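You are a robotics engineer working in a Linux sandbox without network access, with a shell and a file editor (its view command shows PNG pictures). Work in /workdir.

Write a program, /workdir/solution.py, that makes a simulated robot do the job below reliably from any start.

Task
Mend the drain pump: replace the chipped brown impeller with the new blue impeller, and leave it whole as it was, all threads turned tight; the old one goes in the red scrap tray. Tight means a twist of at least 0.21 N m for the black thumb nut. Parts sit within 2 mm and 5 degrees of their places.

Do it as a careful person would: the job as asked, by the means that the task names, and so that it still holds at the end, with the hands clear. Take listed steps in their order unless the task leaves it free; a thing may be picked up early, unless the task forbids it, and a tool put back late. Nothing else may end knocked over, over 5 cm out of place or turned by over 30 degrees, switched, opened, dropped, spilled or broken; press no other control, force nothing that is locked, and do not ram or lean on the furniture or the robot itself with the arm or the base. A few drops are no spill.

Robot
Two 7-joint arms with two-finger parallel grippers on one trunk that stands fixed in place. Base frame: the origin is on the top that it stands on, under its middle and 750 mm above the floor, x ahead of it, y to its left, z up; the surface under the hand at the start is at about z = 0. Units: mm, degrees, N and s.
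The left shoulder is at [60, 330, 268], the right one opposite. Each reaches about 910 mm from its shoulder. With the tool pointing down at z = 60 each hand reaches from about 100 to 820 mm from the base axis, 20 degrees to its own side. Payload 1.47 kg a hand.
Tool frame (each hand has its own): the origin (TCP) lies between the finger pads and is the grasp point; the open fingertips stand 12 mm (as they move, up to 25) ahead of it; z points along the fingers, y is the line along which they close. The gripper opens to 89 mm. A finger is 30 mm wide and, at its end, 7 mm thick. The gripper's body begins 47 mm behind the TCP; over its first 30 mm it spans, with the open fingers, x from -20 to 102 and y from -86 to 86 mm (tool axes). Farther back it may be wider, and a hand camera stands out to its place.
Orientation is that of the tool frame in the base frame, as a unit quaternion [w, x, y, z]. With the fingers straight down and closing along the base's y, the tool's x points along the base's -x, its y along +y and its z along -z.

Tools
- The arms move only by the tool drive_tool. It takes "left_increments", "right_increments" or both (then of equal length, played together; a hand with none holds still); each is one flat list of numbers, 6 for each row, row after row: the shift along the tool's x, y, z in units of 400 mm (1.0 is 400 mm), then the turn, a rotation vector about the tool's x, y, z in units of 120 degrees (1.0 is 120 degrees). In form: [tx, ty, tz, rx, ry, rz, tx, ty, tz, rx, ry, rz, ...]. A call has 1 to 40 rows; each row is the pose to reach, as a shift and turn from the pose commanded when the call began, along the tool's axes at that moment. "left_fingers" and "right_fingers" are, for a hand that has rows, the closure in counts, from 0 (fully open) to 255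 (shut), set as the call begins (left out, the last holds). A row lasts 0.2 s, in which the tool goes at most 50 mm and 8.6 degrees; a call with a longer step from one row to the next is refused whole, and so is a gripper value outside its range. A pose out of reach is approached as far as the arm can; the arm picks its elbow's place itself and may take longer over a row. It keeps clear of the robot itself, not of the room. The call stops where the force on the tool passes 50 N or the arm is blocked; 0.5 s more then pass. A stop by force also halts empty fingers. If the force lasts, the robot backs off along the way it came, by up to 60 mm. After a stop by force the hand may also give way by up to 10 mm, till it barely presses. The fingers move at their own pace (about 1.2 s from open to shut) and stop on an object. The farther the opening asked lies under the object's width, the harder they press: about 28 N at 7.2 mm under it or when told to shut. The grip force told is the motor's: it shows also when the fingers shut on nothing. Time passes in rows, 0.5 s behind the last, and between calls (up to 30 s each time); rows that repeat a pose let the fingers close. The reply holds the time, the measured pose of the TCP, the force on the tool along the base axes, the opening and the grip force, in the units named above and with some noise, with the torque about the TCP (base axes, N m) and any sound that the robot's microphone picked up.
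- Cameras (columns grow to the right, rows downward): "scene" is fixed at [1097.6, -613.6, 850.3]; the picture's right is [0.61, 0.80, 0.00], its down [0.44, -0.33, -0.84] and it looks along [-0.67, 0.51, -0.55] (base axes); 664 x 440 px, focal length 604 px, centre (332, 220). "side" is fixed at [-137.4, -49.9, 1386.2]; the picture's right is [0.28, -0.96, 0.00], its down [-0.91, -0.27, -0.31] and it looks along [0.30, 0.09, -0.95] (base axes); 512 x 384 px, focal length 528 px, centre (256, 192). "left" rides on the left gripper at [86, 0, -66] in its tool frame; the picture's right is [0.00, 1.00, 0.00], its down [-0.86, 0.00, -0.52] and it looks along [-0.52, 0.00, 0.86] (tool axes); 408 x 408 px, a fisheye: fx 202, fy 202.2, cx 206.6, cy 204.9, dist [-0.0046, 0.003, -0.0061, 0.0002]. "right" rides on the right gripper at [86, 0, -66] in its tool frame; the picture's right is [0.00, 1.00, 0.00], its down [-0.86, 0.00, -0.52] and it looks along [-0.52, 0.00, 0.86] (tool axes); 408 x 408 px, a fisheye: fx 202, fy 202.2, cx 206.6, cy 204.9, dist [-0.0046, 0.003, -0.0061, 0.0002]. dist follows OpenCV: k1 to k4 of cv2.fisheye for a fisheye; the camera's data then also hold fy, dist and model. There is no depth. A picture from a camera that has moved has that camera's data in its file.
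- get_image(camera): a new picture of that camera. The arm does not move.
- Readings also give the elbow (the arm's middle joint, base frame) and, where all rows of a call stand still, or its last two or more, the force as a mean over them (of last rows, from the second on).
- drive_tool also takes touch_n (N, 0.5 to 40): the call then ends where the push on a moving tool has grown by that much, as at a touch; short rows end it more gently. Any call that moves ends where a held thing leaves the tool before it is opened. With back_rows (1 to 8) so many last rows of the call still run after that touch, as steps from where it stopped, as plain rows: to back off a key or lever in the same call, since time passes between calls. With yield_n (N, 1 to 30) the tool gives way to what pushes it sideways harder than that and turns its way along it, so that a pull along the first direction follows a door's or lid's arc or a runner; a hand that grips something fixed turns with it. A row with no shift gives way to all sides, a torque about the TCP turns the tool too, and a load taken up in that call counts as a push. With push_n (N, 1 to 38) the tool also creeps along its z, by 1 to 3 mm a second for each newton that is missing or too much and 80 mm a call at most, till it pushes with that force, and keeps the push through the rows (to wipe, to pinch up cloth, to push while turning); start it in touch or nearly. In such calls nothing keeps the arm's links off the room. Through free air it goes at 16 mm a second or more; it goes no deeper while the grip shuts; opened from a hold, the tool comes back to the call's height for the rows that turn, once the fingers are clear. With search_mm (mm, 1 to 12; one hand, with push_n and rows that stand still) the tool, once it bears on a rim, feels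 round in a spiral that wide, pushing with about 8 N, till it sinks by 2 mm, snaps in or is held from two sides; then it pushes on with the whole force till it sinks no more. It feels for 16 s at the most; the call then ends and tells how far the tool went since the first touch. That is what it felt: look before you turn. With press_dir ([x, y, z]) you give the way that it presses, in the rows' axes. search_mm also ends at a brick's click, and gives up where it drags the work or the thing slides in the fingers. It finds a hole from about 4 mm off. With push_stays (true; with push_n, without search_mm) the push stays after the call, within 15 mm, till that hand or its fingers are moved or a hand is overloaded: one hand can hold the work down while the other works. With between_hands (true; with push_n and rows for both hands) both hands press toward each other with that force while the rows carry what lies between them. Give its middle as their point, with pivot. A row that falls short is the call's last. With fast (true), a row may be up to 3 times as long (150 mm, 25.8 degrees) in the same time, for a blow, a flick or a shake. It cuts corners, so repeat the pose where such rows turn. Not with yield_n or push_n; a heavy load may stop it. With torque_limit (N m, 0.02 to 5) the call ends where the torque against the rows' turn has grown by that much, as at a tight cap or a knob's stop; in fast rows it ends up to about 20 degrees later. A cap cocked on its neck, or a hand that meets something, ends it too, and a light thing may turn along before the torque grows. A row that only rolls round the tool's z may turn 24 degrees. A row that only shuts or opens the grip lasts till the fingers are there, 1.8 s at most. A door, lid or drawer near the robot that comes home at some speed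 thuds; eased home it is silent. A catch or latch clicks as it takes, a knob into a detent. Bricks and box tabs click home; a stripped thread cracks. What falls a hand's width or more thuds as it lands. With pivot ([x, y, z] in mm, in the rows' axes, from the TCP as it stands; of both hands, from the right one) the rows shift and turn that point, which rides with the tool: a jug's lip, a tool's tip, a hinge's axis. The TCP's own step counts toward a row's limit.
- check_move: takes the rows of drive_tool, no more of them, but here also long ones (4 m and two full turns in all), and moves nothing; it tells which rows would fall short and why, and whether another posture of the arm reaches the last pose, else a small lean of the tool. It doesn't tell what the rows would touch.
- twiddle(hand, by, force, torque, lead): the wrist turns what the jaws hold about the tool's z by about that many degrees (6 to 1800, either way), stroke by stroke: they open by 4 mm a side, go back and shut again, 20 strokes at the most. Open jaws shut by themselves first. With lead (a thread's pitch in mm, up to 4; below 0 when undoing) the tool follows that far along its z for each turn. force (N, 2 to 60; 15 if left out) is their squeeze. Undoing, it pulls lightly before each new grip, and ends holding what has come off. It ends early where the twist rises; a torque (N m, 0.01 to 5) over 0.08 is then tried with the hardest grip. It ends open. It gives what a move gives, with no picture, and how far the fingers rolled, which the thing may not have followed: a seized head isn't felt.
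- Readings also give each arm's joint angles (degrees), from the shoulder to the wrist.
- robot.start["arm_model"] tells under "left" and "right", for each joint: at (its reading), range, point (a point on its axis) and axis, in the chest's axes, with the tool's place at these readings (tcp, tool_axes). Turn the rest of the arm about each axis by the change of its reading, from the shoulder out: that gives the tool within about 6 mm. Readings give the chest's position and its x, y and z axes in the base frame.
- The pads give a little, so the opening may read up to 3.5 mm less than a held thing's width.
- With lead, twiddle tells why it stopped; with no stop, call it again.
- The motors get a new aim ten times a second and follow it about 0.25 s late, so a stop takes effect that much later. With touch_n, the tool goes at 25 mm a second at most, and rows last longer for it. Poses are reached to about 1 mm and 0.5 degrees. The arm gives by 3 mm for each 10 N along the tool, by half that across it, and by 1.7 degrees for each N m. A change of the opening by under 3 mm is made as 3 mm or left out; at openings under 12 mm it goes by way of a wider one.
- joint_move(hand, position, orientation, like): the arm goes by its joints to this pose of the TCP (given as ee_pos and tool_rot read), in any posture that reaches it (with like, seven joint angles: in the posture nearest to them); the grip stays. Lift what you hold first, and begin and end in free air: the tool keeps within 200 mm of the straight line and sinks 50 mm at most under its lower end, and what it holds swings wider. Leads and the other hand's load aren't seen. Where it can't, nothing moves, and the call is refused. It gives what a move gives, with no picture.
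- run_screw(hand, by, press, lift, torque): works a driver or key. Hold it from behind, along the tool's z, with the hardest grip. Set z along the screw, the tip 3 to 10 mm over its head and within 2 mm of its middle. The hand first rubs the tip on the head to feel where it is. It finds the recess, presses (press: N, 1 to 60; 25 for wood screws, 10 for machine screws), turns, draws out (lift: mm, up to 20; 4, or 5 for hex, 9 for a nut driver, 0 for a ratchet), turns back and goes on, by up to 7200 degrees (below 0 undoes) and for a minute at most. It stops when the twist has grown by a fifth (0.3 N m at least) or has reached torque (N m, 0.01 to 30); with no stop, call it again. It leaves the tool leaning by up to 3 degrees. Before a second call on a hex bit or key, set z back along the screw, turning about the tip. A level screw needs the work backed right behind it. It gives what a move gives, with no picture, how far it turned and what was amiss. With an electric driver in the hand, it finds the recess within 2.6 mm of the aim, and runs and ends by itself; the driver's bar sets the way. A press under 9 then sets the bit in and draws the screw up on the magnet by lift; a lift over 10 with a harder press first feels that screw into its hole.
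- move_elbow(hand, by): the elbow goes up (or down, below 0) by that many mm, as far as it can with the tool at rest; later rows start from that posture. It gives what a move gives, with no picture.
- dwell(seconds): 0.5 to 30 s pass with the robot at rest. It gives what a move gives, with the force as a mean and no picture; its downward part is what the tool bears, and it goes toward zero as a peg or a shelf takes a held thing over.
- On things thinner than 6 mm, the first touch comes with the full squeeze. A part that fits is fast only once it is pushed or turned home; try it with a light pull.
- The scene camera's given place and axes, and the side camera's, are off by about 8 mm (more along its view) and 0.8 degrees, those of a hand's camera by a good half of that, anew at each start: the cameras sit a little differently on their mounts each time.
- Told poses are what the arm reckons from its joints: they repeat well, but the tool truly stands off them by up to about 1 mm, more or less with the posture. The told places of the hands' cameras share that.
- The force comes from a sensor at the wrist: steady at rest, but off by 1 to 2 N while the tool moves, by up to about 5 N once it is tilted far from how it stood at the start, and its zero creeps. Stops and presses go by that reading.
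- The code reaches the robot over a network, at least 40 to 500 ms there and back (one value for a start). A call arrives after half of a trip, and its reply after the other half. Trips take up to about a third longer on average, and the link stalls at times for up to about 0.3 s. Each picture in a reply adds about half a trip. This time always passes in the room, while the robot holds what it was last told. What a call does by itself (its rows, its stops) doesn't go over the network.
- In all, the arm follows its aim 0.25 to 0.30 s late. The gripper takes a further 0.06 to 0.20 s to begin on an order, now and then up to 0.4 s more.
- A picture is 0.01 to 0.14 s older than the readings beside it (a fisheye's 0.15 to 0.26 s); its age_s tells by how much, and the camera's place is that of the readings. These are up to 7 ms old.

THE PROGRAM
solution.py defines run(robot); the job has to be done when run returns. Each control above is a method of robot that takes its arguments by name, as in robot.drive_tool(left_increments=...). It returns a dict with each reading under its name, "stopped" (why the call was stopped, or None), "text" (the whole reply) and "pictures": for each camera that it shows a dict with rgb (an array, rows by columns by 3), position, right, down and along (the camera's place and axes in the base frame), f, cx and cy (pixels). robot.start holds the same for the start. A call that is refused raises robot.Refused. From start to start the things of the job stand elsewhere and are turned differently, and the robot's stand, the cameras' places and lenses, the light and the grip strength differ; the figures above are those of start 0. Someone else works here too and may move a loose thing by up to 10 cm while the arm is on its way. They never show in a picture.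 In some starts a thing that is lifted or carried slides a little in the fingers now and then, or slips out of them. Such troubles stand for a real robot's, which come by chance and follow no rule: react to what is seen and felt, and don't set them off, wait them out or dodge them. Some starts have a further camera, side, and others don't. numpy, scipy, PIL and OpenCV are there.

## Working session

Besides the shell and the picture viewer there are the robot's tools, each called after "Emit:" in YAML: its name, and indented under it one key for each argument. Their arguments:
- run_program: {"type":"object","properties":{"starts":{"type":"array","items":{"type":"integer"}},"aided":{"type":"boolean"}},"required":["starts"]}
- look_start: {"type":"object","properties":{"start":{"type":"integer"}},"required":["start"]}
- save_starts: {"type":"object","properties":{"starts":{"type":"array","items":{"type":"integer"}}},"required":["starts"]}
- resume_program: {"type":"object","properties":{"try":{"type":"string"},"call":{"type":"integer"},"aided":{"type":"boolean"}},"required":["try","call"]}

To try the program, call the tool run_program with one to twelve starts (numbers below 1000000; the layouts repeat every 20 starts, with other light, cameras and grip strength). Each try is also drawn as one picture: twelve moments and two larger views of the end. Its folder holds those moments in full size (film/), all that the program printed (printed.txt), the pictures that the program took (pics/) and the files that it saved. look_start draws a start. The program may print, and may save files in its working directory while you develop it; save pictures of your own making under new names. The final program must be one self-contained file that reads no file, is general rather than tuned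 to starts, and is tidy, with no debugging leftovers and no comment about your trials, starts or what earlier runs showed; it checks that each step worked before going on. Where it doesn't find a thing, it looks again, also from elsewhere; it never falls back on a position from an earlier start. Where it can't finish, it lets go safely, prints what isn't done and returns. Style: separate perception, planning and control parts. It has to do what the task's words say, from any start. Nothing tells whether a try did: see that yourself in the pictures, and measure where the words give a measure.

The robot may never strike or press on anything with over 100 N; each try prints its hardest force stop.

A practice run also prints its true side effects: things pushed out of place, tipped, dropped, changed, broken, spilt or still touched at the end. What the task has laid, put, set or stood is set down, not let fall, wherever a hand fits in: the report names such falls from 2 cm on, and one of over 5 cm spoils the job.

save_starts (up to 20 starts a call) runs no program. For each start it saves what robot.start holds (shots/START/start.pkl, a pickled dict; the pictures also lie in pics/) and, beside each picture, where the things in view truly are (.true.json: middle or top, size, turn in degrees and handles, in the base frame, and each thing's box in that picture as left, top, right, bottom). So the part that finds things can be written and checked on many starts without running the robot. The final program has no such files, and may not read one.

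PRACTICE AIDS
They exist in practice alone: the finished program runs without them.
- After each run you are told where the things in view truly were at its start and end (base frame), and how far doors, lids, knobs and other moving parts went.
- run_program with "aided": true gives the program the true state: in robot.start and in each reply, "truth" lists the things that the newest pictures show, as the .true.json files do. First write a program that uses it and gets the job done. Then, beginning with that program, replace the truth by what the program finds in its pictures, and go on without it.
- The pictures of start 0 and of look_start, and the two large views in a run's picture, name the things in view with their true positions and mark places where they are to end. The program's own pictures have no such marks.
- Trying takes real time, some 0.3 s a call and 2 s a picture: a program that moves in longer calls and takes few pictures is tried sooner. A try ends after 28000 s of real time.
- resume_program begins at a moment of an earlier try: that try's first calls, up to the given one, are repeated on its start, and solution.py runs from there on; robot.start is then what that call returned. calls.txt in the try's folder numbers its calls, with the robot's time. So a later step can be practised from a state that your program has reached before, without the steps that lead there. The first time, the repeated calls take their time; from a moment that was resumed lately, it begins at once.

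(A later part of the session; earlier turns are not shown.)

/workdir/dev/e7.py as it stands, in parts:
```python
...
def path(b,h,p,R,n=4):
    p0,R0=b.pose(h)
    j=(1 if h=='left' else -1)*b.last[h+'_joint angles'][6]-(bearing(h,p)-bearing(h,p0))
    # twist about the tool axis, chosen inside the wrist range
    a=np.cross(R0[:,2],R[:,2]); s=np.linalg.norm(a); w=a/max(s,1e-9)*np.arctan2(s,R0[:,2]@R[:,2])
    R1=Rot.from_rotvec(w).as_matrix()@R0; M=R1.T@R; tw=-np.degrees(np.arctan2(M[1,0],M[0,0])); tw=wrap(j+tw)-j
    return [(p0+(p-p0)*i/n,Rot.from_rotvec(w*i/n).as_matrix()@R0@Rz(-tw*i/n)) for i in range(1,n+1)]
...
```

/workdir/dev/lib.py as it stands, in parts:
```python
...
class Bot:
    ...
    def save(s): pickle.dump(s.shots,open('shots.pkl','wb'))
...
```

```bash
cd /workdir; grep -n -i -E "open\(|pickle|json|import |truth|trial|start [0-9]|debug|TODO|print\(" solution.py; cat src/e_plan.py
```

```text
7:import copy
8:from dataclasses import dataclass, replace
9:from functools import cache, cached_property
10:from itertools import chain, islice, product
12:import cv2
13:import numpy as np
14:from scipy import ndimage
15:from scipy.spatial.transform import Rotation
625:        def residuals(trial):
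626:            placed = nudged(pose, trial)
627:            errors = [((view.project(apply(placed, points), trial[6:]) - found) * normals).sum(1)
669:    def residuals(trial):
670:        placed = apply(nudged(pose, trial), corners)
671:        errors = np.ravel([view.project(placed, trial[6:]) for view in views]) - np.ravel(pixels)
1991:        print(f"Not done: {undone}." if undone else "The pump is mended.")
2002:                print(f"Trying to {name}: {setback}.")
# =============================================================================
# Planning: paths, viewpoints, grips and places
# =============================================================================

LEFT_SHOULDER, RIGHT_SHOULDER = np.array([60.0, 330.0]), np.array([60.0, -330.0])
SHOULDER_Z, ARM_LENGTH, WRIST_OFFSET = 268.0, 645.0, 76.0
WRIST_IN_TOOL = np.array([0.0, 0.0, -247.0])
CAMERA_IN_TOOL = np.array([86.0, 0.0, -66.0])
ROW_TURN = 8.3
ROLL_LIMIT, EASY_ROLL = 166.0, 70.0
CRAMPED_REACH, EASY_REACH, FAR_REACH = 215.0, 540.0, 650.0
TIGHT, ROOMY = 3.0, 12.0
SPARE_OPENING = 16.0
HOLDER_OPENING, HOLDER_BEARING = 13.0, -40.0
HOLDER_LEAN = turn(y=45) @ pointing_down(0, 0, 0, 180) @ shift(-15, 0, -25)
HOVER = 38.0
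PITCHES, LEVEL_JAWS, LAST_FALL = range(-40, 70, 5), 0.35, 5.0
STANCES = [pointing_down(0, 0, 0, 0) @ turn(y=pitch) @ turn(x=bank)
           for pitch in PITCHES for bank in (0, -10, 10, -20, 20)]
UPS = np.array([stance[2, :3] for stance in STANCES])


def bearing(point):
    return azimuth(point[:2] - LEFT_SHOULDER)


def reach_of(points):
    return np.linalg.norm(points[..., :2] - LEFT_SHOULDER, axis=-1)


def overstretch(tools):
    """By how much the left arm is too short for the farthest of some tool poses."""
    wrists = np.array([apply(tool, WRIST_IN_TOOL) for tool in tools])
    return np.hypot(reach_of(wrists) - WRIST_OFFSET, wrists[:, 2] - SHOULDER_Z).max() - ARM_LENGTH


def wrist_roll(tool):
    """About where the left arm's last joint stands at a tool pose."""
    return wrap(yaw_of(tool) - bearing(tool[:3, 3]) - 180)


def yaw_for(roll, point):
    return roll + bearing(point) + 180


def between(start, goal, count, spin=0.0):
    """Poses from start to goal: `spin` about the vertical, the rest of the turn the short way."""
    rest = rotation_vector(inverse(turn(z=spin) @ start) @ goal)
    poses = []
    for share in np.linspace(0, 1, count + 1):
        poses.append(turn(z=share * spin) @ start @ turn(*share * rest))
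        poses[-1][:3, 3] = start[:3, 3] + share * (goal[:3, 3] - start[:3, 3])
    return poses


def rows_needed(start, goal, step):
    distance, angle = difference(start, goal)
    return max(distance / step, angle / ROW_TURN, 0.01)


def straight(start, goal, step):
    """Rows along the straight way, at most a step apart."""
    return between(start, goal, int(np.ceil(rows_needed(start, goal, step))))[1:]


class Terrain:
    """Heights to keep above, spread sideways by a tight and by a roomy margin."""

    def __init__(self, heights):
        self.spread = {}
        for margin in (TIGHT, ROOMY):
            reach = round(margin / CELL)
            disc = np.hypot(*np.mgrid[-reach:reach + 1, -reach:reach + 1]) <= reach + 0.3
            self.spread[margin] = cv2.dilate(heights, disc.astype(np.uint8))

    def gap(self, tool, skin, margin=ROOMY):
        points = apply(tool, skin)
        return (points[:, 2] - self.spread[margin][cells(points)]).min()

    def above(self, tool, skin, gap):
        return shift(z=max(0, gap - self.gap(tool, skin))) @ tool

    def cost(self, tool, opening):
        """How awkward a pose is for the left hand; infinite if it can't be taken."""
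        skin, roll = hand_skin(round(opening)), wrist_roll(tool)
        if abs(roll) > ROLL_LIMIT or tilt_of(tool) < 110 or self.gap(tool, skin, TIGHT) < 0.5:
            return np.inf
        cramp = max(0, CRAMPED_REACH - reach_of(tool[:3, 3]))
        return abs(roll - EASY_ROLL) + 10 * np.clip(-self.gap(tool, skin), 0, 15) + 10 * cramp


def cheapest(options):
    """Of pairs of a cost and an option, the possible options in order of their cost."""
    return [option for cost, option in sorted(options, key=lambda pair: pair[0]) if cost < np.inf]


def route(start, roll, goal, terrain, skin, step, floor):
    """Rows that go straight up, over the terrain and above a floor, then straight down.

    `roll` is where the last joint stands at the start.
    """
    roll += wrap(wrist_roll(start) - roll)
    spin = wrist_roll(goal) - roll + wrap(bearing(goal[:3, 3]) - bearing(start[:3, 3]))
    angle = abs(spin) + difference(turn(z=spin) @ start, goal)[1]
    count = 1 + int(max(apart(start, goal) / 5, angle / 2.6))
    poses = between(start, goal, count, spin)
    lowest = np.array([max(floor, pose[2, 3] - terrain.gap(pose, skin)) for pose in poses])
    lowest[[0, -1]] = np.maximum(lowest[[0, -1]], (start[2, 3], goal[2, 3]))
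    index = np.arange(count + 1)
    heights = (lowest - 0.45 * step * np.abs(index[:, None] - index)).max(axis=1)
    poses = [shift(z=height - pose[2, 3]) @ pose for pose, height in zip(poses, heights)]
    rows = straight(start, poses[0], step) + [poses[0]]
    for pose, following in zip(poses, poses[1:]):
        if rows_needed(rows[-1], following, step) > 1:
            rows.append(pose)
    return rows + [poses[-1]] + straight(poses[-1], goal, step)


def route_in_reach(start, roll, goal, stops, terrain, skin, step, floor):
    """The straight route, or where the arm can't get high enough for that, one by way of a stop."""
    rows = route(start, roll, goal, terrain, skin, step, floor)
    for stop in stops:
        if overstretch(rows) <= 0:
            break
        via = turn(z=bearing(stop) - bearing(goal[:3, 3])) @ goal
        via[:3, 3] = *stop[:2], floor
        via = terrain.above(via, skin, 0)
        detour = (route(start, roll, via, terrain, skin, step, floor)
                  + route(via, wrist_roll(via), goal, terrain, skin, step, floor))
        rows = min(rows, detour, key=overstretch)
    return rows


def viewpoints(scene, part, spot, height, skin):
    """Pairs of tool poses from which the camera sees a spot well, best first."""
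    terrain = Terrain(scene.heights())
    backs = CAMERA_IN_TOOL[0] - (height - CAMERA_IN_TOOL[2]) * np.tan(np.radians([7, 29]))
    options = []
    for yaw in range(0, 360, 30):
        cost, tools = 0, []
        for back in backs:
            aim = pointing_down(*(spot + height * Z), yaw) @ shift(x=-back)
            tools.append(terrain.above(aim, skin, 15))
            eye = apply(tools[-1], CAMERA_IN_TOOL)
            hidden = any(shape.hides(apply(inverse(pose), eye), apply(inverse(pose), [spot]), 20)[0]
                         for shape, pose in scene.things(without=part))
            cost += terrain.cost(tools[-1], 0) + 3 * (tools[-1] - aim)[2, 3] + 300 * hidden
        options.append((cost, tools))
    return cheapest(options)


def calibration_poses(scene, skin):
    """Tool poses that show the pump from several sides and in several parts of the picture."""
    terrain, centre = Terrain(scene.heights()), scene.pump[:3, 3]
    return [terrain.above(pointing_down(*(centre + 168 * Z), yaw_for(roll, centre)) @ shift(-x, -y),
                          skin, 15)
            for roll, x, y in ((-20, 20, 45), (45, 95, -45), (100, 0, 55), (145, 50, -50),
                               (70, 60, 0), (20, 10, -55), (120, 90, 40))]


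def grip_of(kind, spin, shallower=0.0):
    """A part's pose in the frame of a tool that takes it along its axis."""
    return inverse(pointing_down(0, 0, kind.grip_z + kind.grip_depth + shallower, spin))


def usual_grips(kind):
    return [grip_of(kind, spin) for spin in np.arange(0, 360, kind.grip_step)]


def alike_grips(kind, grip):
    """The same hold on a part, told for each of the turns that make no difference to it."""
    return [grip @ turn(z=spin) for spin in np.arange(0, 360, kind.period or 15)]


def seat_costs(scene, terrain, part, grips):
    opening = part.kind.width + SPARE_OPENING
    return [(terrain.cost(scene.pump @ part.seat @ inverse(grip), opening), grip) for grip in grips]


def grips_on_pump(scene, part, grips):
    """Those grips with which the hand fits in at a part's seat, easiest first."""
    return cheapest(seat_costs(scene, Terrain(scene.heights(without=part)), part, grips))


def grips_on_table(scene, part):
    """Grips on a loose part that also serve to put it on the pump, easiest first."""
    kind, terrain = part.kind, Terrain(scene.heights(without=part))
    options = []
    for grip in usual_grips(kind):
        later = min(cost for cost, _ in seat_costs(scene, terrain, part, alike_grips(kind, grip)))
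        for shallower in (0, 3, 6):
            way = shift(z=shallower) @ grip
            now = pick_cost(terrain, part, part.pose @ inverse(way), kind.width)
            options.append((now + later + 30 * shallower, way))
    return cheapest(options)


def pick_cost(terrain, part, tool, width):
    """How awkward it is to reach in along the fingers, shut them and draw a loose part out."""
    cost = terrain.cost(tool, width + SPARE_OPENING)
    if cost == np.inf or terrain.gap(tool, hand_skin(round(width)), TIGHT) < 0.5:
        return np.inf
    drawn_out = shift(*-HOVER * tool[:3, 2]) @ part.pose
    gaps = [terrain.gap(tool @ shift(z=-back), hand_skin(round(width + SPARE_OPENING)), TIGHT)
            for back in (HOVER / 2, HOVER)]
    gaps.append(6 + terrain.gap(drawn_out, part.kind.shape.skin(6), TIGHT))
    return cost if min(gaps) > 0 else np.inf


def pads_meet(points, width):
    """Whether both pads, and nothing else, close on a part given by points in the tool frame."""
    across, ahead = np.abs(points[:, 0]), points[:, 2] - fingertip_reach(width)
    swept = points[(across < 17) & (ahead < 1.5), 1]
    padded = points[(across < 14) & (ahead < -2) & (ahead > -35), 1]
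    return (points[:, 2].min() > -42 and len(padded) > 0 and np.abs(swept).max() < width / 2 + 1
            and min(padded.max(), -padded.min()) > width / 2 - 0.5)


def pinches(part):
    """Ways to pinch a loose part with about level jaws: how unsure each is, its grip, its width."""
    kind = part.kind
    for (knob, width), swing in product(kind.knobs, range(0, 360, 10)):
        jaws = knob @ turn(z=swing)
        x_up, y_up, z_up = (part.pose @ jaws)[2, :3]
        if abs(y_up) > LEVEL_JAWS:
            continue
        down = np.degrees(np.arctan2(-x_up, -z_up))
        lever = np.linalg.norm(knob[:3, 3] - kind.middle * Z)
        for pitch, x, depth in product(PITCHES[::2], (0, -10, 10), (16, 9, 4)):
            tool = jaws @ turn(y=down + pitch) @ shift(x, 0, depth - fingertip_reach(width))
            grip = inverse(tool)
            if pads_meet(apply(grip, kind.shape.skin()), width):
                off_centre = abs(x) + 2 * (16 - depth) + lever / 2
                yield off_centre + 0.3 * abs(pitch) + 60 * abs(y_up), grip, width


def any_grips(scene, part, righting):
    """Grips and their widths for a part that lies anyhow, best first.

    With `righting` those come first in which it can be set down the most upright.
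    """
    terrain, options, offered = Terrain(scene.heights(without=part)), [], []
    for unsureness, grip, width in pinches(part):
        cost = unsureness + 0.2 * pick_cost(terrain, part, part.pose @ inverse(grip), width)
        if righting and cost < np.inf:
            cost += 2 * max(10, tilt_of(best_stance(part.kind, grip, width) @ grip))
        options.append((cost, (grip, width)))
    for grip, width in cheapest(options):
        if all(difference(grip, other)[1] > 18 for other in offered):
            offered.append(grip)
            yield grip, width


@cache
def hand_bottoms(opening):
    return (hand_skin(opening) @ UPS.T).min(axis=0)


def best_stance(kind, grip, width):
    """The attitude of the tool that sets a held part down the most upright."""
    falls = (apply(grip, kind.shape.skin(6)) @ UPS.T).min(axis=0) - hand_bottoms(round(width))
    tilts = np.degrees(np.arccos(np.clip(UPS @ grip[:3, 2], -1, 1)))
    return STANCES[np.argmin(tilts + 2 * np.maximum(falls + 2, 0) + 180 * (falls > LAST_FALL))]


def resting(kind, grip, width, stance, yaw):
    """The tool pose at which a held part lies on level ground at the origin, or just over it."""
    tool = turn(z=yaw) @ stance
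    x, y, _ = apply(tool @ grip, kind.middle * Z)
    bottom = min(apply(tool @ grip, kind.shape.skin())[:, 2].min(),
                 apply(tool, hand_skin(round(width)))[:, 2].min() - 1)
    return shift(-x, -y, -bottom) @ tool


def taken_ground(scene):
    """Grid cells on which nothing can be parked."""
    taken = (scene.heights().ravel() > scene.ground(GRID) + 1) | (GRID[:, 0] < ROBOT_POSTS[0, 0])
    taken |= within(scene.pump, 100, 75, GRID) | within(scene.tray, 65, 55, GRID)
    taken = taken.reshape(GRID_SHAPE) | (POST_DISTANCE < 130) | scene.no_parking
    holder = apply(holds(scene)[0][0], hand_skin(HOLDER_OPENING))
    taken[cells(holder[holder[:, 2] < 100])] = True
    return taken


def spared_ground(scene, kind):
    """Grid cells that are better left free: close to other things, and the cover's place."""
    spared = POST_DISTANCE.ravel() < 150
    for part in scene.parts:
        if part.pose is not None:
            spared |= np.linalg.norm((GRID - scene.middle_of(part))[:, :2], axis=1) < 45
    if scene.leaflet is not None:
        spared |= within(scene.leaflet @ shift(x=100), 150, 300, GRID)
    if kind is THUMB_NUT and scene.cover.mounted:
        for grip in grips_on_pump(scene, scene.cover, usual_grips(PUMP_COVER))[:1]:
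            for tool in islice(parking_places(scene, PUMP_COVER, grip, PUMP_COVER.width), 1):
                spared |= within(tool @ grip, 85, 70, GRID)
    return spared.reshape(GRID_SHAPE)


def parking_places(scene, kind, grip, width):
    """Tool poses that put a held part on clear, level ground near the pump, best first."""
    taken, spared = taken_ground(scene), spared_ground(scene, kind)
    room = CELL * ndimage.distance_transform_edt(~taken)
    ease = CELL * (ndimage.distance_transform_edt(~(taken | spared))
                   - ndimage.distance_transform_edt(spared))
    ground, terrain = scene.ground(GRID).reshape(GRID_SHAPE), Terrain(scene.heights())

    centre, stance = scene.pump[:3, 3], best_stance(kind, grip, width)
    wanted = 28 if tilt_of(stance @ grip) < 20 else 60
    spots = centre + disc_lattice(450, 10)
    spots = spots[(reach_of(spots) < FAR_REACH) & (room[cells(spots)] > kind.bulk)]
    spots[:, 2] = scene.ground(spots)
    distances = sum(share * np.linalg.norm(spots - pose[:3, 3], axis=1)
                    for share, pose in ((1, scene.pump), (0.5, scene.board)))
    distances += 4 * np.abs(reach_of(spots) - np.clip(reach_of(spots), CRAMPED_REACH, EASY_REACH))
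    easy_roll = EASY_ROLL if tilt_of(stance) > 150 else 0
    options = []
    for roll in range(-80, 150, 20):
        tool = resting(kind, grip, width, stance, yaw_for(roll, centre))
        under = cells(spots[:, None] + apply(tool @ grip, kind.shape.skin(12)))
        fits = (room[under].min(axis=1) > 8) & (np.ptp(ground[under], axis=1) == 0)
        costs = distances + 8 * np.maximum(wanted - ease[under].min(axis=1), 0)
        costs += 0.7 * abs(roll - easy_roll)
        options += [(cost, (spot, tool)) for cost, spot in zip(costs[fits], spots[fits])]
    offered, opening = [], round(width + SPARE_OPENING)
    for tool in (shift(*spot) @ tool for spot, tool in cheapest(options)):
        if (all(max(difference(tool, other)) > 40 for other in offered)
                and terrain.cost(tool, opening) < np.inf
                and all(terrain.gap(tool @ shift(z=-back), hand_skin(opening)) > 0
                        for back in (0, HOVER))):
            offered.append(tool)
            yield tool


def tray_places(scene, kind, grip, width):
    """Tool poses that put a held part in the tray, best first."""
    terrain, options = Terrain(scene.heights()), []
    tools = [resting(kind, grip, width, pointing_down(0, 0, 0, 0), yaw)
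             for yaw in range(0, 360, 15)]
    for place in lattice((0, -30, 30), (0, -20, 20), (TRAY_FLOOR_Z,)):
        options += [(np.linalg.norm(place) + terrain.cost(tool, width + SPARE_OPENING), tool)
                    for tool in shift(*apply(scene.tray, place)) @ tools]
    return cheapest(options)


def holds(scene):
    """Ways to hold the pump down, best first.

    Each is the right tool's pose, leaning in from outside with a corner of each
    fingertip on the deck astride a stud, and the grip on the impeller that keeps
    the left hand's bulk on the far side. Leaning in from the left would cross the arms.
    """
    terrain, options = Terrain(scene.heights()), []
    body = hand_skin(HOLDER_OPENING)[hand_skin(HOLDER_OPENING)[:, 2] < -47]
    for x, side in zip(STUD_XS, (0, 180)):
        stud = scene.pump @ standing(x, 0, DECK_Z, side)
        grips = [grip_of(OLD_IMPELLER, side + spin) for spin in (0, -5, 5, -10, 10, -15, 15)]
        grip = next((grip for grip in grips
                     if abs(wrist_roll(scene.pump @ inverse(grip))) <= ROLL_LIMIT), grips[0])
        for swing in span(-48, 48, 12):
            tool = stud @ turn(z=swing) @ HOLDER_LEAN
            side_on = wrap(yaw_of(stud) + swing)
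            cost = abs(side_on - HOLDER_BEARING) + 4 * max(0, side_on) + 0.3 * abs(swing)
            options.append((cost + np.clip(10 - terrain.gap(tool, body), 0, 25), (tool, grip)))
    return cheapest(options)
```

Emit:
run_program:
  starts: [155,171,172,173,174,175,176,177,178,179,180,181]
  aided: false

```text
start 155: the program ran to its end; ended at 1196 s after 334 calls; force stops 0; side effects: none; picture: runs/027_start155/film.png
truly, at the start (base frame, mm): pump motor middle [250.0, -139.0, 59.0], turned -138.0 degrees; new blue impeller middle [325.0, 23.0, 18.0], turned 108.0 degrees; pump cover middle [243.0, -127.0, 98.0], turned -138.0 degrees; black thumb nut middle [293.0, -100.0, 114.0], turned -138.0 degrees; black thumb nut middle [211.0, -173.0, 114.0], turned -138.0 degrees; chipped brown impeller middle [250.0, -139.0, 82.0], turned -138.0 degrees; scrap top [299.0, 316.0, 4.0], turned -104.0 degrees; drain pump leaflet middle [598.0, 114.0, 133.0], turned -93.0 degrees; pump parts board middle [347.0, 78.0, 4.0], turned -93.0 degrees; bagged beige trousers middle [402.0, -523.0, 29.0], turned -103.0 degrees; open laundry bag middle [415.0, -527.0, 21.0]; folded sarong middle [403.0, -524.0, 9.0], turned -103.0 degrees; red scrap tray middle [299.0, 316.0, 15.0], turned -104.0 degrees; perfume spray bottle middle [679.0, -257.0, 29.0], turned 173.0 degrees
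truly, at the end (base frame, mm): pump motor middle [250.0, -138.0, 59.0], turned -138.0 degrees; new blue impeller middle [250.0, -138.0, 82.0], turned 132.0 degrees; pump cover middle [243.0, -126.0, 98.0], turned -138.0 degrees; black thumb nut middle [293.0, -99.0, 114.0], turned 133.0 degrees; black thumb nut middle [211.0, -173.0, 114.0], turned 151.0 degrees; chipped brown impeller middle [299.0, 316.0, 14.0], turned 135.0 degrees; scrap top [299.0, 316.0, 4.0], turned -104.0 degrees; pump parts board middle [347.0, 78.0, 4.0], turned -93.0 degrees; drain pump leaflet middle [598.0, 114.0, 133.0], turned -93.0 degrees; red scrap tray middle [299.0, 316.0, 15.0], turned -104.0 degrees; bagged beige trousers middle [402.0, -523.0, 29.0], turned -103.0 degrees; open laundry bag middle [415.0, -527.0, 21.0]; folded sarong middle [403.0, -524.0, 9.0], turned -103.0 degrees
truly, parts that move: perfume bottle trigger turns from 0 (shut) to 16 (open) degrees: -0 at the start, -0 to -0 on the way, -0 at the end
The pump is mended.

start 171: the program ran to its end; ended at 1223 s after 366 calls; force stops 0; side effects: none; picture: runs/027_start171/film.png
truly, at the start (base frame, mm): pump motor middle [276.0, -202.0, 59.0], turned -110.0 degrees; new blue impeller middle [247.0, 9.0, 18.0], turned 132.0 degrees; pump cover middle [265.0, -195.0, 98.0], turned -110.0 degrees; black thumb nut middle [296.0, -148.0, 114.0], turned -110.0 degrees; black thumb nut middle [259.0, -251.0, 114.0], turned -110.0 degrees; chipped brown impeller middle [276.0, -202.0, 82.0], turned -110.0 degrees; scrap top [302.0, 269.0, 4.0], turned -90.0 degrees; drain pump leaflet middle [590.0, 98.0, 133.0], turned -90.0 degrees; pump parts board middle [342.0, 87.0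, 4.0], turned -91.0 degrees; bagged beige trousers middle [402.0, -523.0, 29.0], turned -103.0 degrees; open laundry bag middle [415.0, -527.0, 21.0]; folded sarong middle [403.0, -524.0, 9.0], turned -103.0 degrees; perfume spray bottle middle [679.0, -257.0, 29.0], turned 173.0 degrees; red scrap tray middle [302.0, 269.0, 15.0], turned -90.0 degrees; paper slip middle [674.0, -420.0, 1.0], its own corners [[666.0, -379.0, 0.0], [638.0, -443.0, 0.0], [682.0, -462.0, 0.0], [710.0, -398.0, 0.0]], 100% lying open
truly, at the end (base frame, mm): pump motor middle [276.0, -202.0, 59.0], turned -110.0 degrees; new blue impeller middle [276.0, -202.0, 82.0], turned 70.0 degrees; pump cover middle [265.0, -194.0, 98.0], turned -110.0 degrees; black thumb nut middle [296.0, -147.0, 114.0], turned -113.0 degrees; black thumb nut middle [258.0, -251.0, 114.0], turned -51.0 degrees; chipped brown impeller middle [301.0, 269.0, 14.0], turned -150.0 degrees; scrap top [302.0, 269.0, 4.0], turned -90.0 degrees; pump parts board middle [342.0, 87.0, 4.0], turned -91.0 degrees; red scrap tray middle [302.0, 269.0, 15.0], turned -90.0 degrees; drain pump leaflet middle [590.0, 98.0, 133.0], turned -90.0 degrees; bagged beige trousers middle [402.0, -523.0, 29.0], turned -103.0 degrees; open laundry bag middle [415.0, -527.0, 21.0]; folded sarong middle [403.0, -524.0, 9.0], turned -103.0 degrees
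truly, parts that move: perfume bottle trigger turns from 0 (shut) to 16 (open) degrees: -0 at the start, -0 to -0 on the way, -0 at the end
Trying to fit the blue impeller: the blue impeller slipped out of the fingers.
The pump is mended.

start 172: the program ran to its end; ended at 1170 s after 343 calls; force stops 0; side effects: none; picture: runs/027_start172/film.png
truly, at the start (base frame, mm): pump motor middle [283.0, -192.0, 59.0], turned -76.0 degrees; new blue impeller middle [203.0, -29.0, 18.0], turned -66.0 degrees; pump cover middle [269.0, -193.0, 98.0], turned -76.0 degrees; black thumb nut middle [269.0, -136.0, 114.0], turned -75.0 degrees; black thumb nut middle [296.0, -243.0, 114.0], turned -75.0 degrees; chipped brown impeller middle [283.0, -192.0, 82.0], turned -76.0 degrees; scrap top [245.0, 230.0, 4.0], turned -98.0 degrees; drain pump leaflet middle [543.0, 64.0, 133.0], turned -93.0 degrees; bagged beige trousers middle [352.0, -573.0, 29.0], turned -103.0 degrees; open laundry bag middle [365.0, -577.0, 21.0]; folded sarong middle [353.0, -574.0, 9.0], turned -103.0 degrees; perfume spray bottle middle [629.0, -307.0, 29.0], turned 173.0 degrees; pump parts board middle [293.0, 30.0, 4.0], turned -101.0 degrees; paper slip middle [624.0, -470.0, 1.0], its own corners [[616.0, -428.0, 0.0], [588.0, -493.0, 0.0], [632.0, -512.0, 0.0], [660.0, -448.0, 0.0]], 100% lying open; folded t-shirt middle [863.0, 122.0, 93.0], turned -87.0 degrees; folded sweatshirt middle [874.0, 186.0, 138.0], turned -101.0 degrees
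truly, at the end (base frame, mm): pump motor middle [283.0, -192.0, 59.0], turned -76.0 degrees; new blue impeller middle [284.0, -193.0, 82.0], turned -166.0 degrees; pump cover middle [270.0, -193.0, 98.0], turned -75.0 degrees; black thumb nut middle [269.0, -136.0, 114.0], turned -96.0 degrees; black thumb nut middle [296.0, -243.0, 114.0], turned -160.0 degrees; chipped brown impeller middle [246.0, 229.0, 14.0], turned -139.0 degrees; scrap top [245.0, 230.0, 4.0], turned -98.0 degrees; drain pump leaflet middle [543.0, 64.0, 133.0], turned -93.0 degrees; red scrap tray middle [245.0, 230.0, 15.0], turned -98.0 degrees; pump parts board middle [293.0, 30.0, 4.0], turned -101.0 degrees; bagged beige trousers middle [352.0, -573.0, 29.0], turned -103.0 degrees; open laundry bag middle [365.0, -577.0, 21.0]; folded sarong middle [353.0, -574.0, 9.0], turned -103.0 degrees
truly, parts that move: perfume bottle trigger turns from 0 (shut) to 16 (open) degrees: -0 at the start, -0 to -0 on the way, -0 at the end
The pump is mended.

start 173: the program ran to its end; ended at 1139 s after 342 calls; force stops 0; side effects: none; picture: runs/027_start173/film.png
truly, at the start (base frame, mm): pump motor middle [238.0, -147.0, 59.0], turned -142.0 degrees; new blue impeller middle [237.0, 77.0, 18.0], turned 108.0 degrees; pump cover middle [232.0, -135.0, 98.0], turned -142.0 degrees; black thumb nut middle [283.0, -112.0, 114.0], turned -142.0 degrees; black thumb nut middle [197.0, -180.0, 114.0], turned -142.0 degrees; chipped brown impeller middle [238.0, -147.0, 82.0], turned -142.0 degrees; scrap top [259.0, 293.0, 4.0], turned -90.0 degrees; drain pump leaflet middle [553.0, 115.0, 133.0], turned -93.0 degrees; pump parts board middle [288.0,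 87.0, 4.0], turned -78.0 degrees; perfume bottle trigger middle [662.0, -188.0, 29.0], turned to -0.0 degrees (shut 0.0, open 16.0); red scrap tray middle [259.0, 293.0, 15.0], turned -90.0 degrees; perfume spray bottle middle [629.0, -257.0, 29.0], turned 173.0 degrees; bagged beige trousers middle [352.0, -523.0, 29.0], turned -103.0 degrees; open laundry bag middle [365.0, -527.0, 21.0]; folded sarong middle [353.0, -524.0, 9.0], turned -103.0 degrees
truly, at the end (base frame, mm): pump motor middle [238.0, -147.0, 59.0], turned -142.0 degrees; new blue impeller middle [237.0, -147.0, 82.0], turned -142.0 degrees; pump cover middle [231.0, -135.0, 98.0], turned -142.0 degrees; black thumb nut middle [283.0, -111.0, 114.0], turned 168.0 degrees; black thumb nut middle [196.0, -179.0, 114.0], turned 146.0 degrees; chipped brown impeller middle [278.0, 293.0, 14.0], turned 0.0 degrees; scrap top [259.0, 293.0, 4.0], turned -90.0 degrees; drain pump leaflet middle [553.0, 115.0, 133.0], turned -93.0 degrees; pump parts board middle [288.0, 87.0, 4.0], turned -78.0 degrees; red scrap tray middle [259.0, 293.0, 15.0], turned -90.0 degrees; bagged beige trousers middle [352.0, -523.0, 29.0], turned -103.0 degrees; open laundry bag middle [365.0, -527.0, 21.0]; folded sarong middle [353.0, -524.0, 9.0], turned -103.0 degrees
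truly, parts that move: perfume bottle trigger turns from 0 (shut) to 16 (open) degrees: -0 at the start, -0 to -0 on the way, -0 at the end
The pump is mended.

start 174: the program ran to its end; ended at 1261 s after 380 calls; force stops 0; side effects: none; picture: runs/027_start174/film.png
truly, at the start (base frame, mm): pump motor middle [355.0, -180.0, 59.0], turned -80.0 degrees; new blue impeller middle [227.0, 37.0, 18.0], turned -62.0 degrees; pump cover middle [341.0, -179.0, 98.0], turned -80.0 degrees; black thumb nut middle [345.0, -123.0, 114.0], turned -80.0 degrees; black thumb nut middle [364.0, -231.0, 114.0], turned -80.0 degrees; scrap top [265.0, 230.0, 4.0], turned -71.0 degrees; bagged beige trousers middle [352.0, -573.0, 29.0], turned -103.0 degrees; open laundry bag middle [365.0, -577.0, 21.0]; perfume spray bottle middle [629.0, -307.0, 29.0], turned 173.0 degrees; folded sarong middle [353.0, -574.0, 9.0], turned -103.0 degrees; pump parts board middle [299.0, 32.0, 4.0], turned -93.0 degrees; paper slip middle [624.0, -470.0, 1.0], its own corners [[616.0, -428.0, 0.0], [588.0, -493.0, 0.0], [632.0, -512.0, 0.0], [660.0, -448.0, 0.0]], 100% lying open; drain pump leaflet middle [562.0, 71.0, 133.0], turned -91.0 degrees; perfume bottle trigger middle [662.0, -238.0, 29.0], turned to -0.0 degrees (shut 0.0, open 16.0); red scrap tray middle [265.0, 230.0, 15.0], turned -71.0 degrees
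truly, at the end (base frame, mm): pump motor middle [355.0, -180.0, 59.0], turned -80.0 degrees; pump cover middle [341.0, -180.0, 98.0], turned -80.0 degrees; black thumb nut middle [345.0, -123.0, 114.0], turned -135.0 degrees; black thumb nut middle [364.0, -231.0, 114.0], turned -165.0 degrees; chipped brown impeller middle [265.0, 230.0, 14.0], turned -135.0 degrees; scrap top [265.0, 230.0, 4.0], turned -71.0 degrees; drain pump leaflet middle [562.0, 71.0, 133.0], turned -91.0 degrees; red scrap tray middle [265.0, 230.0, 15.0], turned -71.0 degrees; pump parts board middle [299.0, 32.0, 4.0], turned -93.0 degrees; bagged beige trousers middle [352.0, -573.0, 29.0], turned -103.0 degrees; open laundry bag middle [365.0, -577.0, 21.0]; folded sarong middle [353.0, -574.0, 9.0], turned -103.0 degrees
truly, parts that move: perfume bottle trigger turns from 0 (shut) to 16 (open) degrees: -0 at the start, -0 to -0 on the way, -0 at the end
Trying to fit the blue impeller: the blue impeller slipped out of the fingers.
The pump is mended.

start 175: the program ran to its end; ended at 1143 s after 335 calls; force stops 0; side effects: none; picture: runs/027_start175/film.png
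truly, at the start (base frame, mm): pump motor middle [250.0, -139.0, 59.0], turned -138.0 degrees; new blue impeller middle [325.0, 23.0, 18.0], turned 108.0 degrees; pump cover middle [243.0, -127.0, 98.0], turned -138.0 degrees; black thumb nut middle [293.0, -100.0, 114.0], turned -138.0 degrees; black thumb nut middle [211.0, -173.0, 114.0], turned -138.0 degrees; chipped brown impeller middle [250.0, -139.0, 82.0], turned -138.0 degrees; scrap top [299.0, 316.0, 4.0], turned -104.0 degrees; pump parts board middle [347.0, 78.0, 4.0], turned -93.0 degrees; drain pump leaflet middle [598.0, 114.0, 133.0], turned -93.0 degrees; bagged beige trousers middle [402.0, -523.0, 29.0], turned -103.0 degrees; open laundry bag middle [415.0, -527.0, 21.0]; folded sarong middle [403.0, -524.0, 9.0], turned -103.0 degrees; red scrap tray middle [299.0, 316.0, 15.0], turned -104.0 degrees; perfume spray bottle middle [679.0, -257.0, 29.0], turned 173.0 degrees; paper slip middle [674.0, -420.0, 1.0], its own corners [[666.0, -379.0, 0.0], [638.0, -443.0, 0.0], [682.0, -462.0, 0.0], [710.0, -398.0, 0.0]], 100% lying open
truly, at the end (base frame, mm): pump motor middle [250.0, -138.0, 59.0], turned -138.0 degrees; new blue impeller middle [250.0, -138.0, 82.0], turned 132.0 degrees; pump cover middle [243.0, -126.0, 98.0], turned -138.0 degrees; black thumb nut middle [293.0, -99.0, 114.0], turned 133.0 degrees; black thumb nut middle [211.0, -173.0, 114.0], turned 151.0 degrees; chipped brown impeller middle [299.0, 316.0, 14.0], turned 135.0 degrees; scrap top [299.0, 316.0, 4.0], turned -104.0 degrees; pump parts board middle [347.0, 78.0, 4.0], turned -93.0 degrees; drain pump leaflet middle [598.0, 114.0, 133.0], turned -93.0 degrees; red scrap tray middle [299.0, 316.0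, 15.0], turned -104.0 degrees; bagged beige trousers middle [402.0, -523.0, 29.0], turned -103.0 degrees; open laundry bag middle [415.0, -527.0, 21.0]; folded sarong middle [403.0, -524.0, 9.0], turned -103.0 degrees
The pump is mended.

start 176: the program ran to its end; ended at 1262 s after 351 calls; force stops 0; side effects: none; picture: runs/027_start176/film.png
truly, at the start (base frame, mm): pump motor middle [217.0, -235.0, 59.0], turned -59.0 degrees; new blue impeller middle [227.0, 67.0, 18.0], turned -167.0 degrees; pump cover middle [204.0, -239.0, 98.0], turned -59.0 degrees; black thumb nut middle [187.0, -185.0, 114.0], turned -59.0 degrees; black thumb nut middle [244.0, -280.0, 114.0], turned -59.0 degrees; chipped brown impeller middle [217.0, -235.0, 82.0], turned -59.0 degrees; scrap top [260.0, 252.0, 4.0], turned -110.0 degrees; bagged beige trousers middle [352.0, -573.0, 29.0], turned -103.0 degrees; open laundry bag middle [365.0, -577.0, 21.0]; folded sarong middle [353.0, -574.0, 9.0], turned -103.0 degrees; drain pump leaflet middle [544.0, 116.0, 133.0], turned -94.0 degrees; pump parts board middle [290.0, 40.0, 4.0], turned -90.0 degrees; paper slip middle [624.0, -470.0, 1.0], its own corners [[616.0, -429.0, 0.0], [588.0, -493.0, 0.0], [632.0, -512.0, 0.0], [660.0, -448.0, 0.0]], 100% lying open; perfume bottle trigger middle [662.0, -238.0, 29.0], turned to -0.0 degrees (shut 0.0, open 16.0); perfume spray bottle middle [629.0, -307.0, 29.0], turned 173.0 degrees
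truly, at the end (base frame, mm): pump motor middle [217.0, -235.0, 59.0], turned -59.0 degrees; new blue impeller middle [217.0, -235.0, 82.0], turned 121.0 degrees; pump cover middle [205.0, -240.0, 98.0], turned -59.0 degrees; black thumb nut middle [188.0, -185.0, 114.0], turned -97.0 degrees; black thumb nut middle [244.0, -280.0, 114.0], turned 40.0 degrees; chipped brown impeller middle [262.0, 254.0, 14.0], turned -165.0 degrees; scrap top [260.0, 252.0, 4.0], turned -110.0 degrees; drain pump leaflet middle [544.0, 116.0, 133.0], turned -94.0 degrees; pump parts board middle [290.0, 40.0, 4.0], turned -90.0 degrees; red scrap tray middle [260.0, 252.0, 15.0], turned -110.0 degrees; bagged beige trousers middle [352.0, -573.0, 29.0], turned -103.0 degrees; open laundry bag middle [365.0, -577.0, 21.0]; folded sarong middle [353.0, -574.0, 9.0], turned -103.0 degrees
truly, parts that move: perfume bottle trigger turns from 0 (shut) to 16 (open) degrees: -0 at the start, -0 to -0 on the way, -0 at the end
The pump is mended.

start 177: the program ran to its end; ended at 1229 s after 370 calls; force stops 0; side effects: none; picture: runs/027_start177/film.png
truly, at the start (base frame, mm): pump motor middle [349.0, -165.0, 59.0], turned -56.0 degrees; new blue impeller middle [208.0, 70.0, 16.0], turned 162.0 degrees; pump cover middle [336.0, -170.0, 98.0], turned -56.0 degrees; black thumb nut middle [316.0, -117.0, 114.0], turned -56.0 degrees; black thumb nut middle [378.0, -208.0, 114.0], turned -56.0 degrees; chipped brown impeller middle [349.0, -165.0, 82.0], turned -56.0 degrees; scrap top [257.0, 232.0, 4.0], turned -90.0 degrees; drain pump leaflet middle [560.0, 50.0, 133.0], turned -90.0 degrees; pump parts board middle [307.0, 47.0, 4.0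], turned -91.0 degrees; red scrap tray middle [257.0, 232.0, 15.0], turned -90.0 degrees; perfume spray bottle middle [629.0, -307.0, 29.0], turned 173.0 degrees
truly, at the end (base frame, mm): pump motor middle [338.0, -145.0, 59.0], turned -56.0 degrees; new blue impeller middle [338.0, -146.0, 82.0], turned 124.0 degrees; pump cover middle [326.0, -151.0, 98.0], turned -55.0 degrees; black thumb nut middle [305.0, -97.0, 114.0], turned 55.0 degrees; black thumb nut middle [367.0, -188.0, 114.0], turned -153.0 degrees; chipped brown impeller middle [257.0, 235.0, 14.0], turned -145.0 degrees; scrap top [257.0, 232.0, 4.0], turned -90.0 degrees; pump parts board middle [307.0, 47.0, 4.0], turned -91.0 degrees; drain pump leaflet middle [560.0, 50.0, 133.0], turned -90.0 degrees; red scrap tray middle [257.0, 232.0, 15.0], turned -90.0 degrees; bagged beige trousers middle [352.0, -573.0, 29.0], turned -103.0 degrees; open laundry bag middle [365.0, -577.0, 21.0]; folded sarong middle [353.0, -574.0, 9.0], turned -103.0 degrees
truly, parts that move: perfume bottle trigger turns from 0 (shut) to 16 (open) degrees: -0 at the start, -0 to -0 on the way, -0 at the end
Trying to screw on the second thumb nut: the pump didn't show where it stood.
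The pump is mended.

start 178: the program ran to its end; ended at 1142 s after 326 calls; force stops 0; side effects: none; picture: runs/027_start178/film.png
truly, at the start (base frame, mm): pump motor middle [316.0, -129.0, 59.0], turned -67.0 degrees; new blue impeller middle [239.0, 109.0, 18.0], turned 90.0 degrees; pump cover middle [302.0, -131.0, 98.0], turned -67.0 degrees; black thumb nut middle [293.0, -76.0, 114.0], turned -67.0 degrees; black thumb nut middle [336.0, -177.0, 114.0], turned -67.0 degrees; chipped brown impeller middle [316.0, -129.0, 82.0], turned -67.0 degrees; scrap top [247.0, 271.0, 4.0], turned -81.0 degrees; drain pump leaflet middle [552.0, 114.0, 133.0], turned -93.0 degrees; pump parts board middle [267.0, 90.0, 4.0], turned -90.0 degrees; red scrap tray middle [247.0, 271.0, 15.0], turned -81.0 degrees; perfume spray bottle middle [629.0, -257.0, 29.0], turned 173.0 degrees
truly, at the end (base frame, mm): pump motor middle [315.0, -128.0, 59.0], turned -67.0 degrees; new blue impeller middle [316.0, -128.0, 82.0], turned 23.0 degrees; pump cover middle [302.0, -131.0, 98.0], turned -67.0 degrees; black thumb nut middle [293.0, -75.0, 114.0], turned -104.0 degrees; black thumb nut middle [335.0, -176.0, 114.0], turned 179.0 degrees; chipped brown impeller middle [267.0, 273.0, 14.0], turned -154.0 degrees; scrap top [247.0, 271.0, 4.0], turned -81.0 degrees; drain pump leaflet middle [552.0, 114.0, 133.0], turned -93.0 degrees; pump parts board middle [267.0, 90.0, 4.0], turned -90.0 degrees; red scrap tray middle [247.0, 271.0, 15.0], turned -81.0 degrees; bagged beige trousers middle [352.0, -523.0, 29.0], turned -103.0 degrees; open laundry bag middle [365.0, -527.0, 21.0]; folded sarong middle [353.0, -524.0, 9.0],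 turned -103.0 degrees
truly, parts that move: perfume bottle trigger turns from 0 (shut) to 16 (open) degrees: -0 at the start, -0 to -0 on the way, -0 at the end
The pump is mended.

start 179: the program ran to its end; ended at 1152 s after 333 calls; force stops 0; side effects: none; picture: runs/027_start179/film.png
truly, at the start (base frame, mm): pump motor middle [268.0, -219.0, 59.0], turned -102.0 degrees; new blue impeller middle [250.0, 58.0, 18.0], turned 52.0 degrees; pump cover middle [255.0, -213.0, 98.0], turned -102.0 degrees; black thumb nut middle [280.0, -162.0, 114.0], turned -102.0 degrees; black thumb nut middle [257.0, -269.0, 114.0], turned -102.0 degrees; chipped brown impeller middle [268.0, -219.0, 82.0], turned -102.0 degrees; scrap top [262.0, 251.0, 4.0], turned -87.0 degrees; drain pump leaflet middle [548.0, 88.0, 133.0], turned -87.0 degrees; bagged beige trousers middle [352.0, -573.0, 29.0], turned -103.0 degrees; open laundry bag middle [365.0, -577.0, 21.0]; folded sarong middle [353.0, -574.0, 9.0], turned -103.0 degrees; pump parts board middle [265.0, 56.0, 4.0], turned -84.0 degrees; perfume spray bottle middle [629.0, -307.0, 29.0], turned 173.0 degrees; perfume bottle trigger middle [662.0, -238.0, 29.0], turned to -0.0 degrees (shut 0.0, open 16.0); paper slip middle [624.0, -470.0, 1.0], its own corners [[616.0, -428.0, 0.0], [588.0, -493.0, 0.0], [632.0, -512.0, 0.0], [660.0, -448.0, 0.0]], 100% lying open; folded t-shirt middle [863.0, 122.0, 93.0], turned -87.0 degrees
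truly, at the end (base frame, mm): pump motor middle [267.0, -217.0, 59.0], turned -103.0 degrees; new blue impeller middle [267.0, -218.0, 82.0], turned 77.0 degrees; pump cover middle [255.0, -211.0, 98.0], turned -103.0 degrees; black thumb nut middle [280.0, -161.0, 114.0], turned -125.0 degrees; black thumb nut middle [255.0, -268.0, 114.0], turned -47.0 degrees; chipped brown impeller middle [262.0, 250.0, 14.0], turned -150.0 degrees; scrap top [262.0, 251.0, 4.0], turned -87.0 degrees; drain pump leaflet middle [548.0, 88.0, 133.0], turned -87.0 degrees; pump parts board middle [265.0, 56.0, 4.0], turned -84.0 degrees; red scrap tray middle [262.0, 251.0, 15.0], turned -87.0 degrees; bagged beige trousers middle [352.0, -573.0, 29.0], turned -103.0 degrees; open laundry bag middle [365.0, -577.0, 21.0]; folded sarong middle [353.0, -574.0, 9.0], turned -103.0 degrees
truly, parts that move: perfume bottle trigger turns from 0 (shut) to 16 (open) degrees: -0 at the start, -0 to -0 on the way, -0 at the end
The pump is mended.

start 180: the program ran to its end; ended at 1162 s after 324 calls; force stops 0; side effects: none; picture: runs/027_start180/film.png
truly, at the start (base frame, mm): pump motor middle [260.0, -136.0, 59.0], turned -94.0 degrees; new blue impeller middle [274.0, 43.0, 18.0], turned 172.0 degrees; pump cover middle [246.0, -132.0, 98.0], turned -94.0 degrees; black thumb nut middle [263.0, -78.0, 114.0], turned -94.0 degrees; black thumb nut middle [256.0, -187.0, 114.0], turned -94.0 degrees; chipped brown impeller middle [260.0, -136.0, 82.0], turned -94.0 degrees; scrap top [259.0, 316.0, 4.0], turned -79.0 degrees; drain pump leaflet middle [560.0, 100.0, 133.0], turned -90.0 degrees; pump parts board middle [258.0, 82.0, 4.0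], turned -78.0 degrees; red scrap tray middle [259.0, 316.0, 15.0], turned -79.0 degrees
truly, at the end (base frame, mm): pump motor middle [259.0, -135.0, 59.0], turned -94.0 degrees; new blue impeller middle [260.0, -135.0, 82.0], turned -94.0 degrees; pump cover middle [246.0, -131.0, 98.0], turned -94.0 degrees; black thumb nut middle [263.0, -77.0, 114.0], turned -142.0 degrees; black thumb nut middle [256.0, -187.0, 114.0], turned -67.0 degrees; chipped brown impeller middle [260.0, 316.0, 14.0], turned -135.0 degrees; scrap top [259.0, 316.0, 4.0], turned -79.0 degrees; drain pump leaflet middle [560.0, 100.0, 133.0], turned -90.0 degrees; pump parts board middle [258.0, 82.0, 4.0], turned -78.0 degrees; red scrap tray middle [259.0, 316.0, 15.0], turned -79.0 degrees; bagged beige trousers middle [352.0, -523.0, 29.0], turned -103.0 degrees; open laundry bag middle [365.0, -527.0, 21.0]; folded sarong middle [353.0, -524.0, 9.0], turned -103.0 degrees
truly, parts that move: perfume bottle trigger turns from 0 (shut) to 16 (open) degrees: -0 at the start, -0 to -0 on the way, -0 at the end
The pump is mended.

start 181: the program ran to its end; ended at 1202 s after 355 calls; force stops 0; side effects: none; picture: runs/027_start181/film.png
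truly, at the start (base frame, mm): pump motor middle [218.0, -201.0, 59.0], turned -35.0 degrees; new blue impeller middle [242.0, 74.0, 18.0], turned 22.0 degrees; pump cover middle [208.0, -210.0, 98.0], turned -35.0 degrees; black thumb nut middle [170.0, -168.0, 114.0], turned -35.0 degrees; black thumb nut middle [260.0, -230.0, 114.0], turned -35.0 degrees; chipped brown impeller middle [218.0, -201.0, 82.0], turned -35.0 degrees; scrap top [267.0, 269.0, 4.0], turned -86.0 degrees; drain pump leaflet middle [550.0, 90.0, 133.0], turned -90.0 degrees; bagged beige trousers middle [352.0, -573.0, 29.0], turned -103.0 degrees; perfume spray bottle middle [629.0, -307.0, 29.0], turned 173.0 degrees; open laundry bag middle [365.0, -577.0, 21.0]; paper slip middle [624.0, -470.0, 1.0], its own corners [[616.0, -429.0, 0.0], [588.0, -493.0, 0.0], [632.0, -512.0, 0.0], [660.0, -448.0, 0.0]], 100% lying open; folded sarong middle [353.0, -574.0, 9.0], turned -103.0 degrees; perfume bottle trigger middle [662.0, -238.0, 29.0], turned to -0.0 degrees (shut 0.0, open 16.0); folded sweater middle [811.0, -583.0, 129.0], turned -97.0 degrees; pump parts board middle [299.0, 49.0, 4.0], turned -80.0 degrees
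truly, at the end (base frame, mm): pump motor middle [218.0, -200.0, 59.0], turned -35.0 degrees; new blue impeller middle [218.0, -201.0, 82.0], turned -34.0 degrees; pump cover middle [208.0, -210.0, 98.0], turned -35.0 degrees; black thumb nut middle [170.0, -167.0, 114.0], turned -61.0 degrees; black thumb nut middle [260.0, -230.0, 114.0], turned -88.0 degrees; chipped brown impeller middle [267.0, 268.0, 14.0], turned -135.0 degrees; scrap top [267.0, 269.0, 4.0], turned -86.0 degrees; drain pump leaflet middle [550.0, 90.0, 133.0], turned -90.0 degrees; pump parts board middle [299.0, 49.0, 4.0], turned -80.0 degrees; red scrap tray middle [267.0, 269.0, 15.0], turned -86.0 degrees; bagged beige trousers middle [352.0, -573.0, 29.0], turned -103.0 degrees; open laundry bag middle [365.0, -577.0, 21.0]; folded sarong middle [353.0, -574.0, 9.0], turned -103.0 degrees
truly, parts that move: perfume bottle trigger turns from 0 (shut) to 16 (open) degrees: -0 at the start, -0 to -0 on the way, -0 at the end
The pump is mended.
```

```bash
cd /workdir; cmp solution.py solution_026_final.py && echo unchanged; for s in 174 177; do echo "== $s"; cat runs/027_start$s/printed.txt; ls runs/027_start$s/pics | grep left.png | cut -c1-3 | tr '\n' ' '; echo; done; sed -n 285,370p runs/027_start177/calls.txt | tr '\n' ';'
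python3 - <<'E'
from PIL import Image, ImageDraw
import glob,os
def montage(s,lo,hi,name,cols=6,W=272):
    fs=[f for f in sorted(glob.glob(f'/workdir/runs/027_start{s}/pics/*_left.png')) if lo<=int(os.path.basename(f)[:3])<=hi]
    im=Image.new('RGB',(W*cols,W*((len(fs)+cols-1)//cols)))
    for i,f in enumerate(fs):
        p=Image.open(f).convert('RGB').resize((W,W),Image.LANCZOS)
        ImageDraw.Draw(p).text((4,4),os.path.basename(f)[:3],fill=(255,255,0))
        im.paste(p,(i%cols*W,i//cols*W))
    im.save(name)
montage(174,176,300,'/workdir/v/m174.png')
montage(177,280,420,'/workdir/v/m177.png')
E
```

```text
unchanged
== 174
Trying to fit the blue impeller: the blue impeller slipped out of the fingers.
The pump is mended.
000 008 011 017 020 024 027 031 034 037 040 044 053 061 075 077 080 087 094 107 109 112 124 126 130 144 162 164 172 174 180 182 185 188 200 202 206 208 211 213 216 218 221 224 227 230 236 238 245 266 269 271 275 278 284 286 293 296 298 302 306 312 314 321 331 341 347 350 352 355 358 364 367 376 394 402 405 411 
== 177
Trying to screw on the second thumb nut: the pump didn't show where it stood.
The pump is mended.
000 009 012 018 021 025 028 032 035 038 041 045 053 062 076 078 081 088 095 108 110 113 126 128 132 147 169 171 180 182 188 190 193 196 202 204 213 232 235 238 241 244 250 252 259 263 265 268 272 278 280 287 298 306 309 311 314 317 323 325 333 353 358 360 365 383 390 393 399 
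285 952.6 s drive_tool;286 952.7 s get_image;287 955.2 s drive_tool;288 956.6 s drive_tool;289 956.7 s get_image;290 958.2 s drive_tool;291 958.3 s check_move;292 958.4 s check_move;293 963.1 s drive_tool;294 963.9 s drive_tool;295 964.0 s get_image;296 965.4 s drive_tool;297 965.5 s get_image;298 966.7 s drive_tool;299 969.3 s drive_tool;300 971.9 s drive_tool;301 973.8 s drive_tool;302 975.2 s drive_tool;303 975.3 s check_move;304 977.6 s drive_tool;305 977.6 s get_image;306 980.1 s drive_tool;307 1018.3 s twiddle;308 1019.5 s drive_tool;309 1019.6 s check_move;310 1019.7 s check_move;311 1019.9 s check_move;312 1019.9 s check_move;313 1020.0 s check_move;314 1020.2 s check_move;315 1020.2 s check_move;316 1020.4 s check_move;317 1020.5 s check_move;318 1020.5 s check_move;319 1020.7 s check_move;320 1020.8 s check_move;321 1020.9 s check_move;322 1025.5 s drive_tool;323 1026.8 s drive_tool;324 1026.8 s get_image;325 1029.6 s drive_tool;326 1033.4 s drive_tool;327 1037.2 s joint_move;328 1041.6 s drive_tool;329 1041.7 s get_image;330 1044.8 s drive_tool;331 1044.8 s get_image;332 1047.8 s check_move;333 1047.9 s check_move;334 1052.5 s drive_tool;335 1054.7 s drive_tool;336 1054.8 s get_image;337 1057.2 s drive_tool;338 1123.4 s twiddle;339 1124.6 s drive_tool;340 1124.8 s check_move;341 1124.9 s check_move;342 1125.0 s check_move;343 1125.1 s check_move;344 1125.2 s check_move;345 1125.3 s check_move;346 1125.4 s check_move;347 1125.5 s check_move;348 1125.6 s check_move;349 1125.7 s check_move;350 1125.8 s check_move;351 1130.5 s drive_tool;352 1132.5 s drive_tool;353 1132.6 s get_image;354 1135.2 s drive_tool;355 1196.3 s twiddle;356 1197.6 s drive_tool;357 1197.7 s check_move;358 1201.7 s drive_tool;359 1201.8 s get_image;360 1202.1 s check_move;361 1204.4 s drive_tool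;362 1204.5 s get_image;363 1206.9 s drive_tool;364 1219.8 s twiddle;365 1221.0 s drive_tool;366 1221.1 s check_move;367 1223.2 s drive_tool;368 1223.2 s get_image;369 1227.5 s drive_tool;370 1228.6 s joint_move;
```

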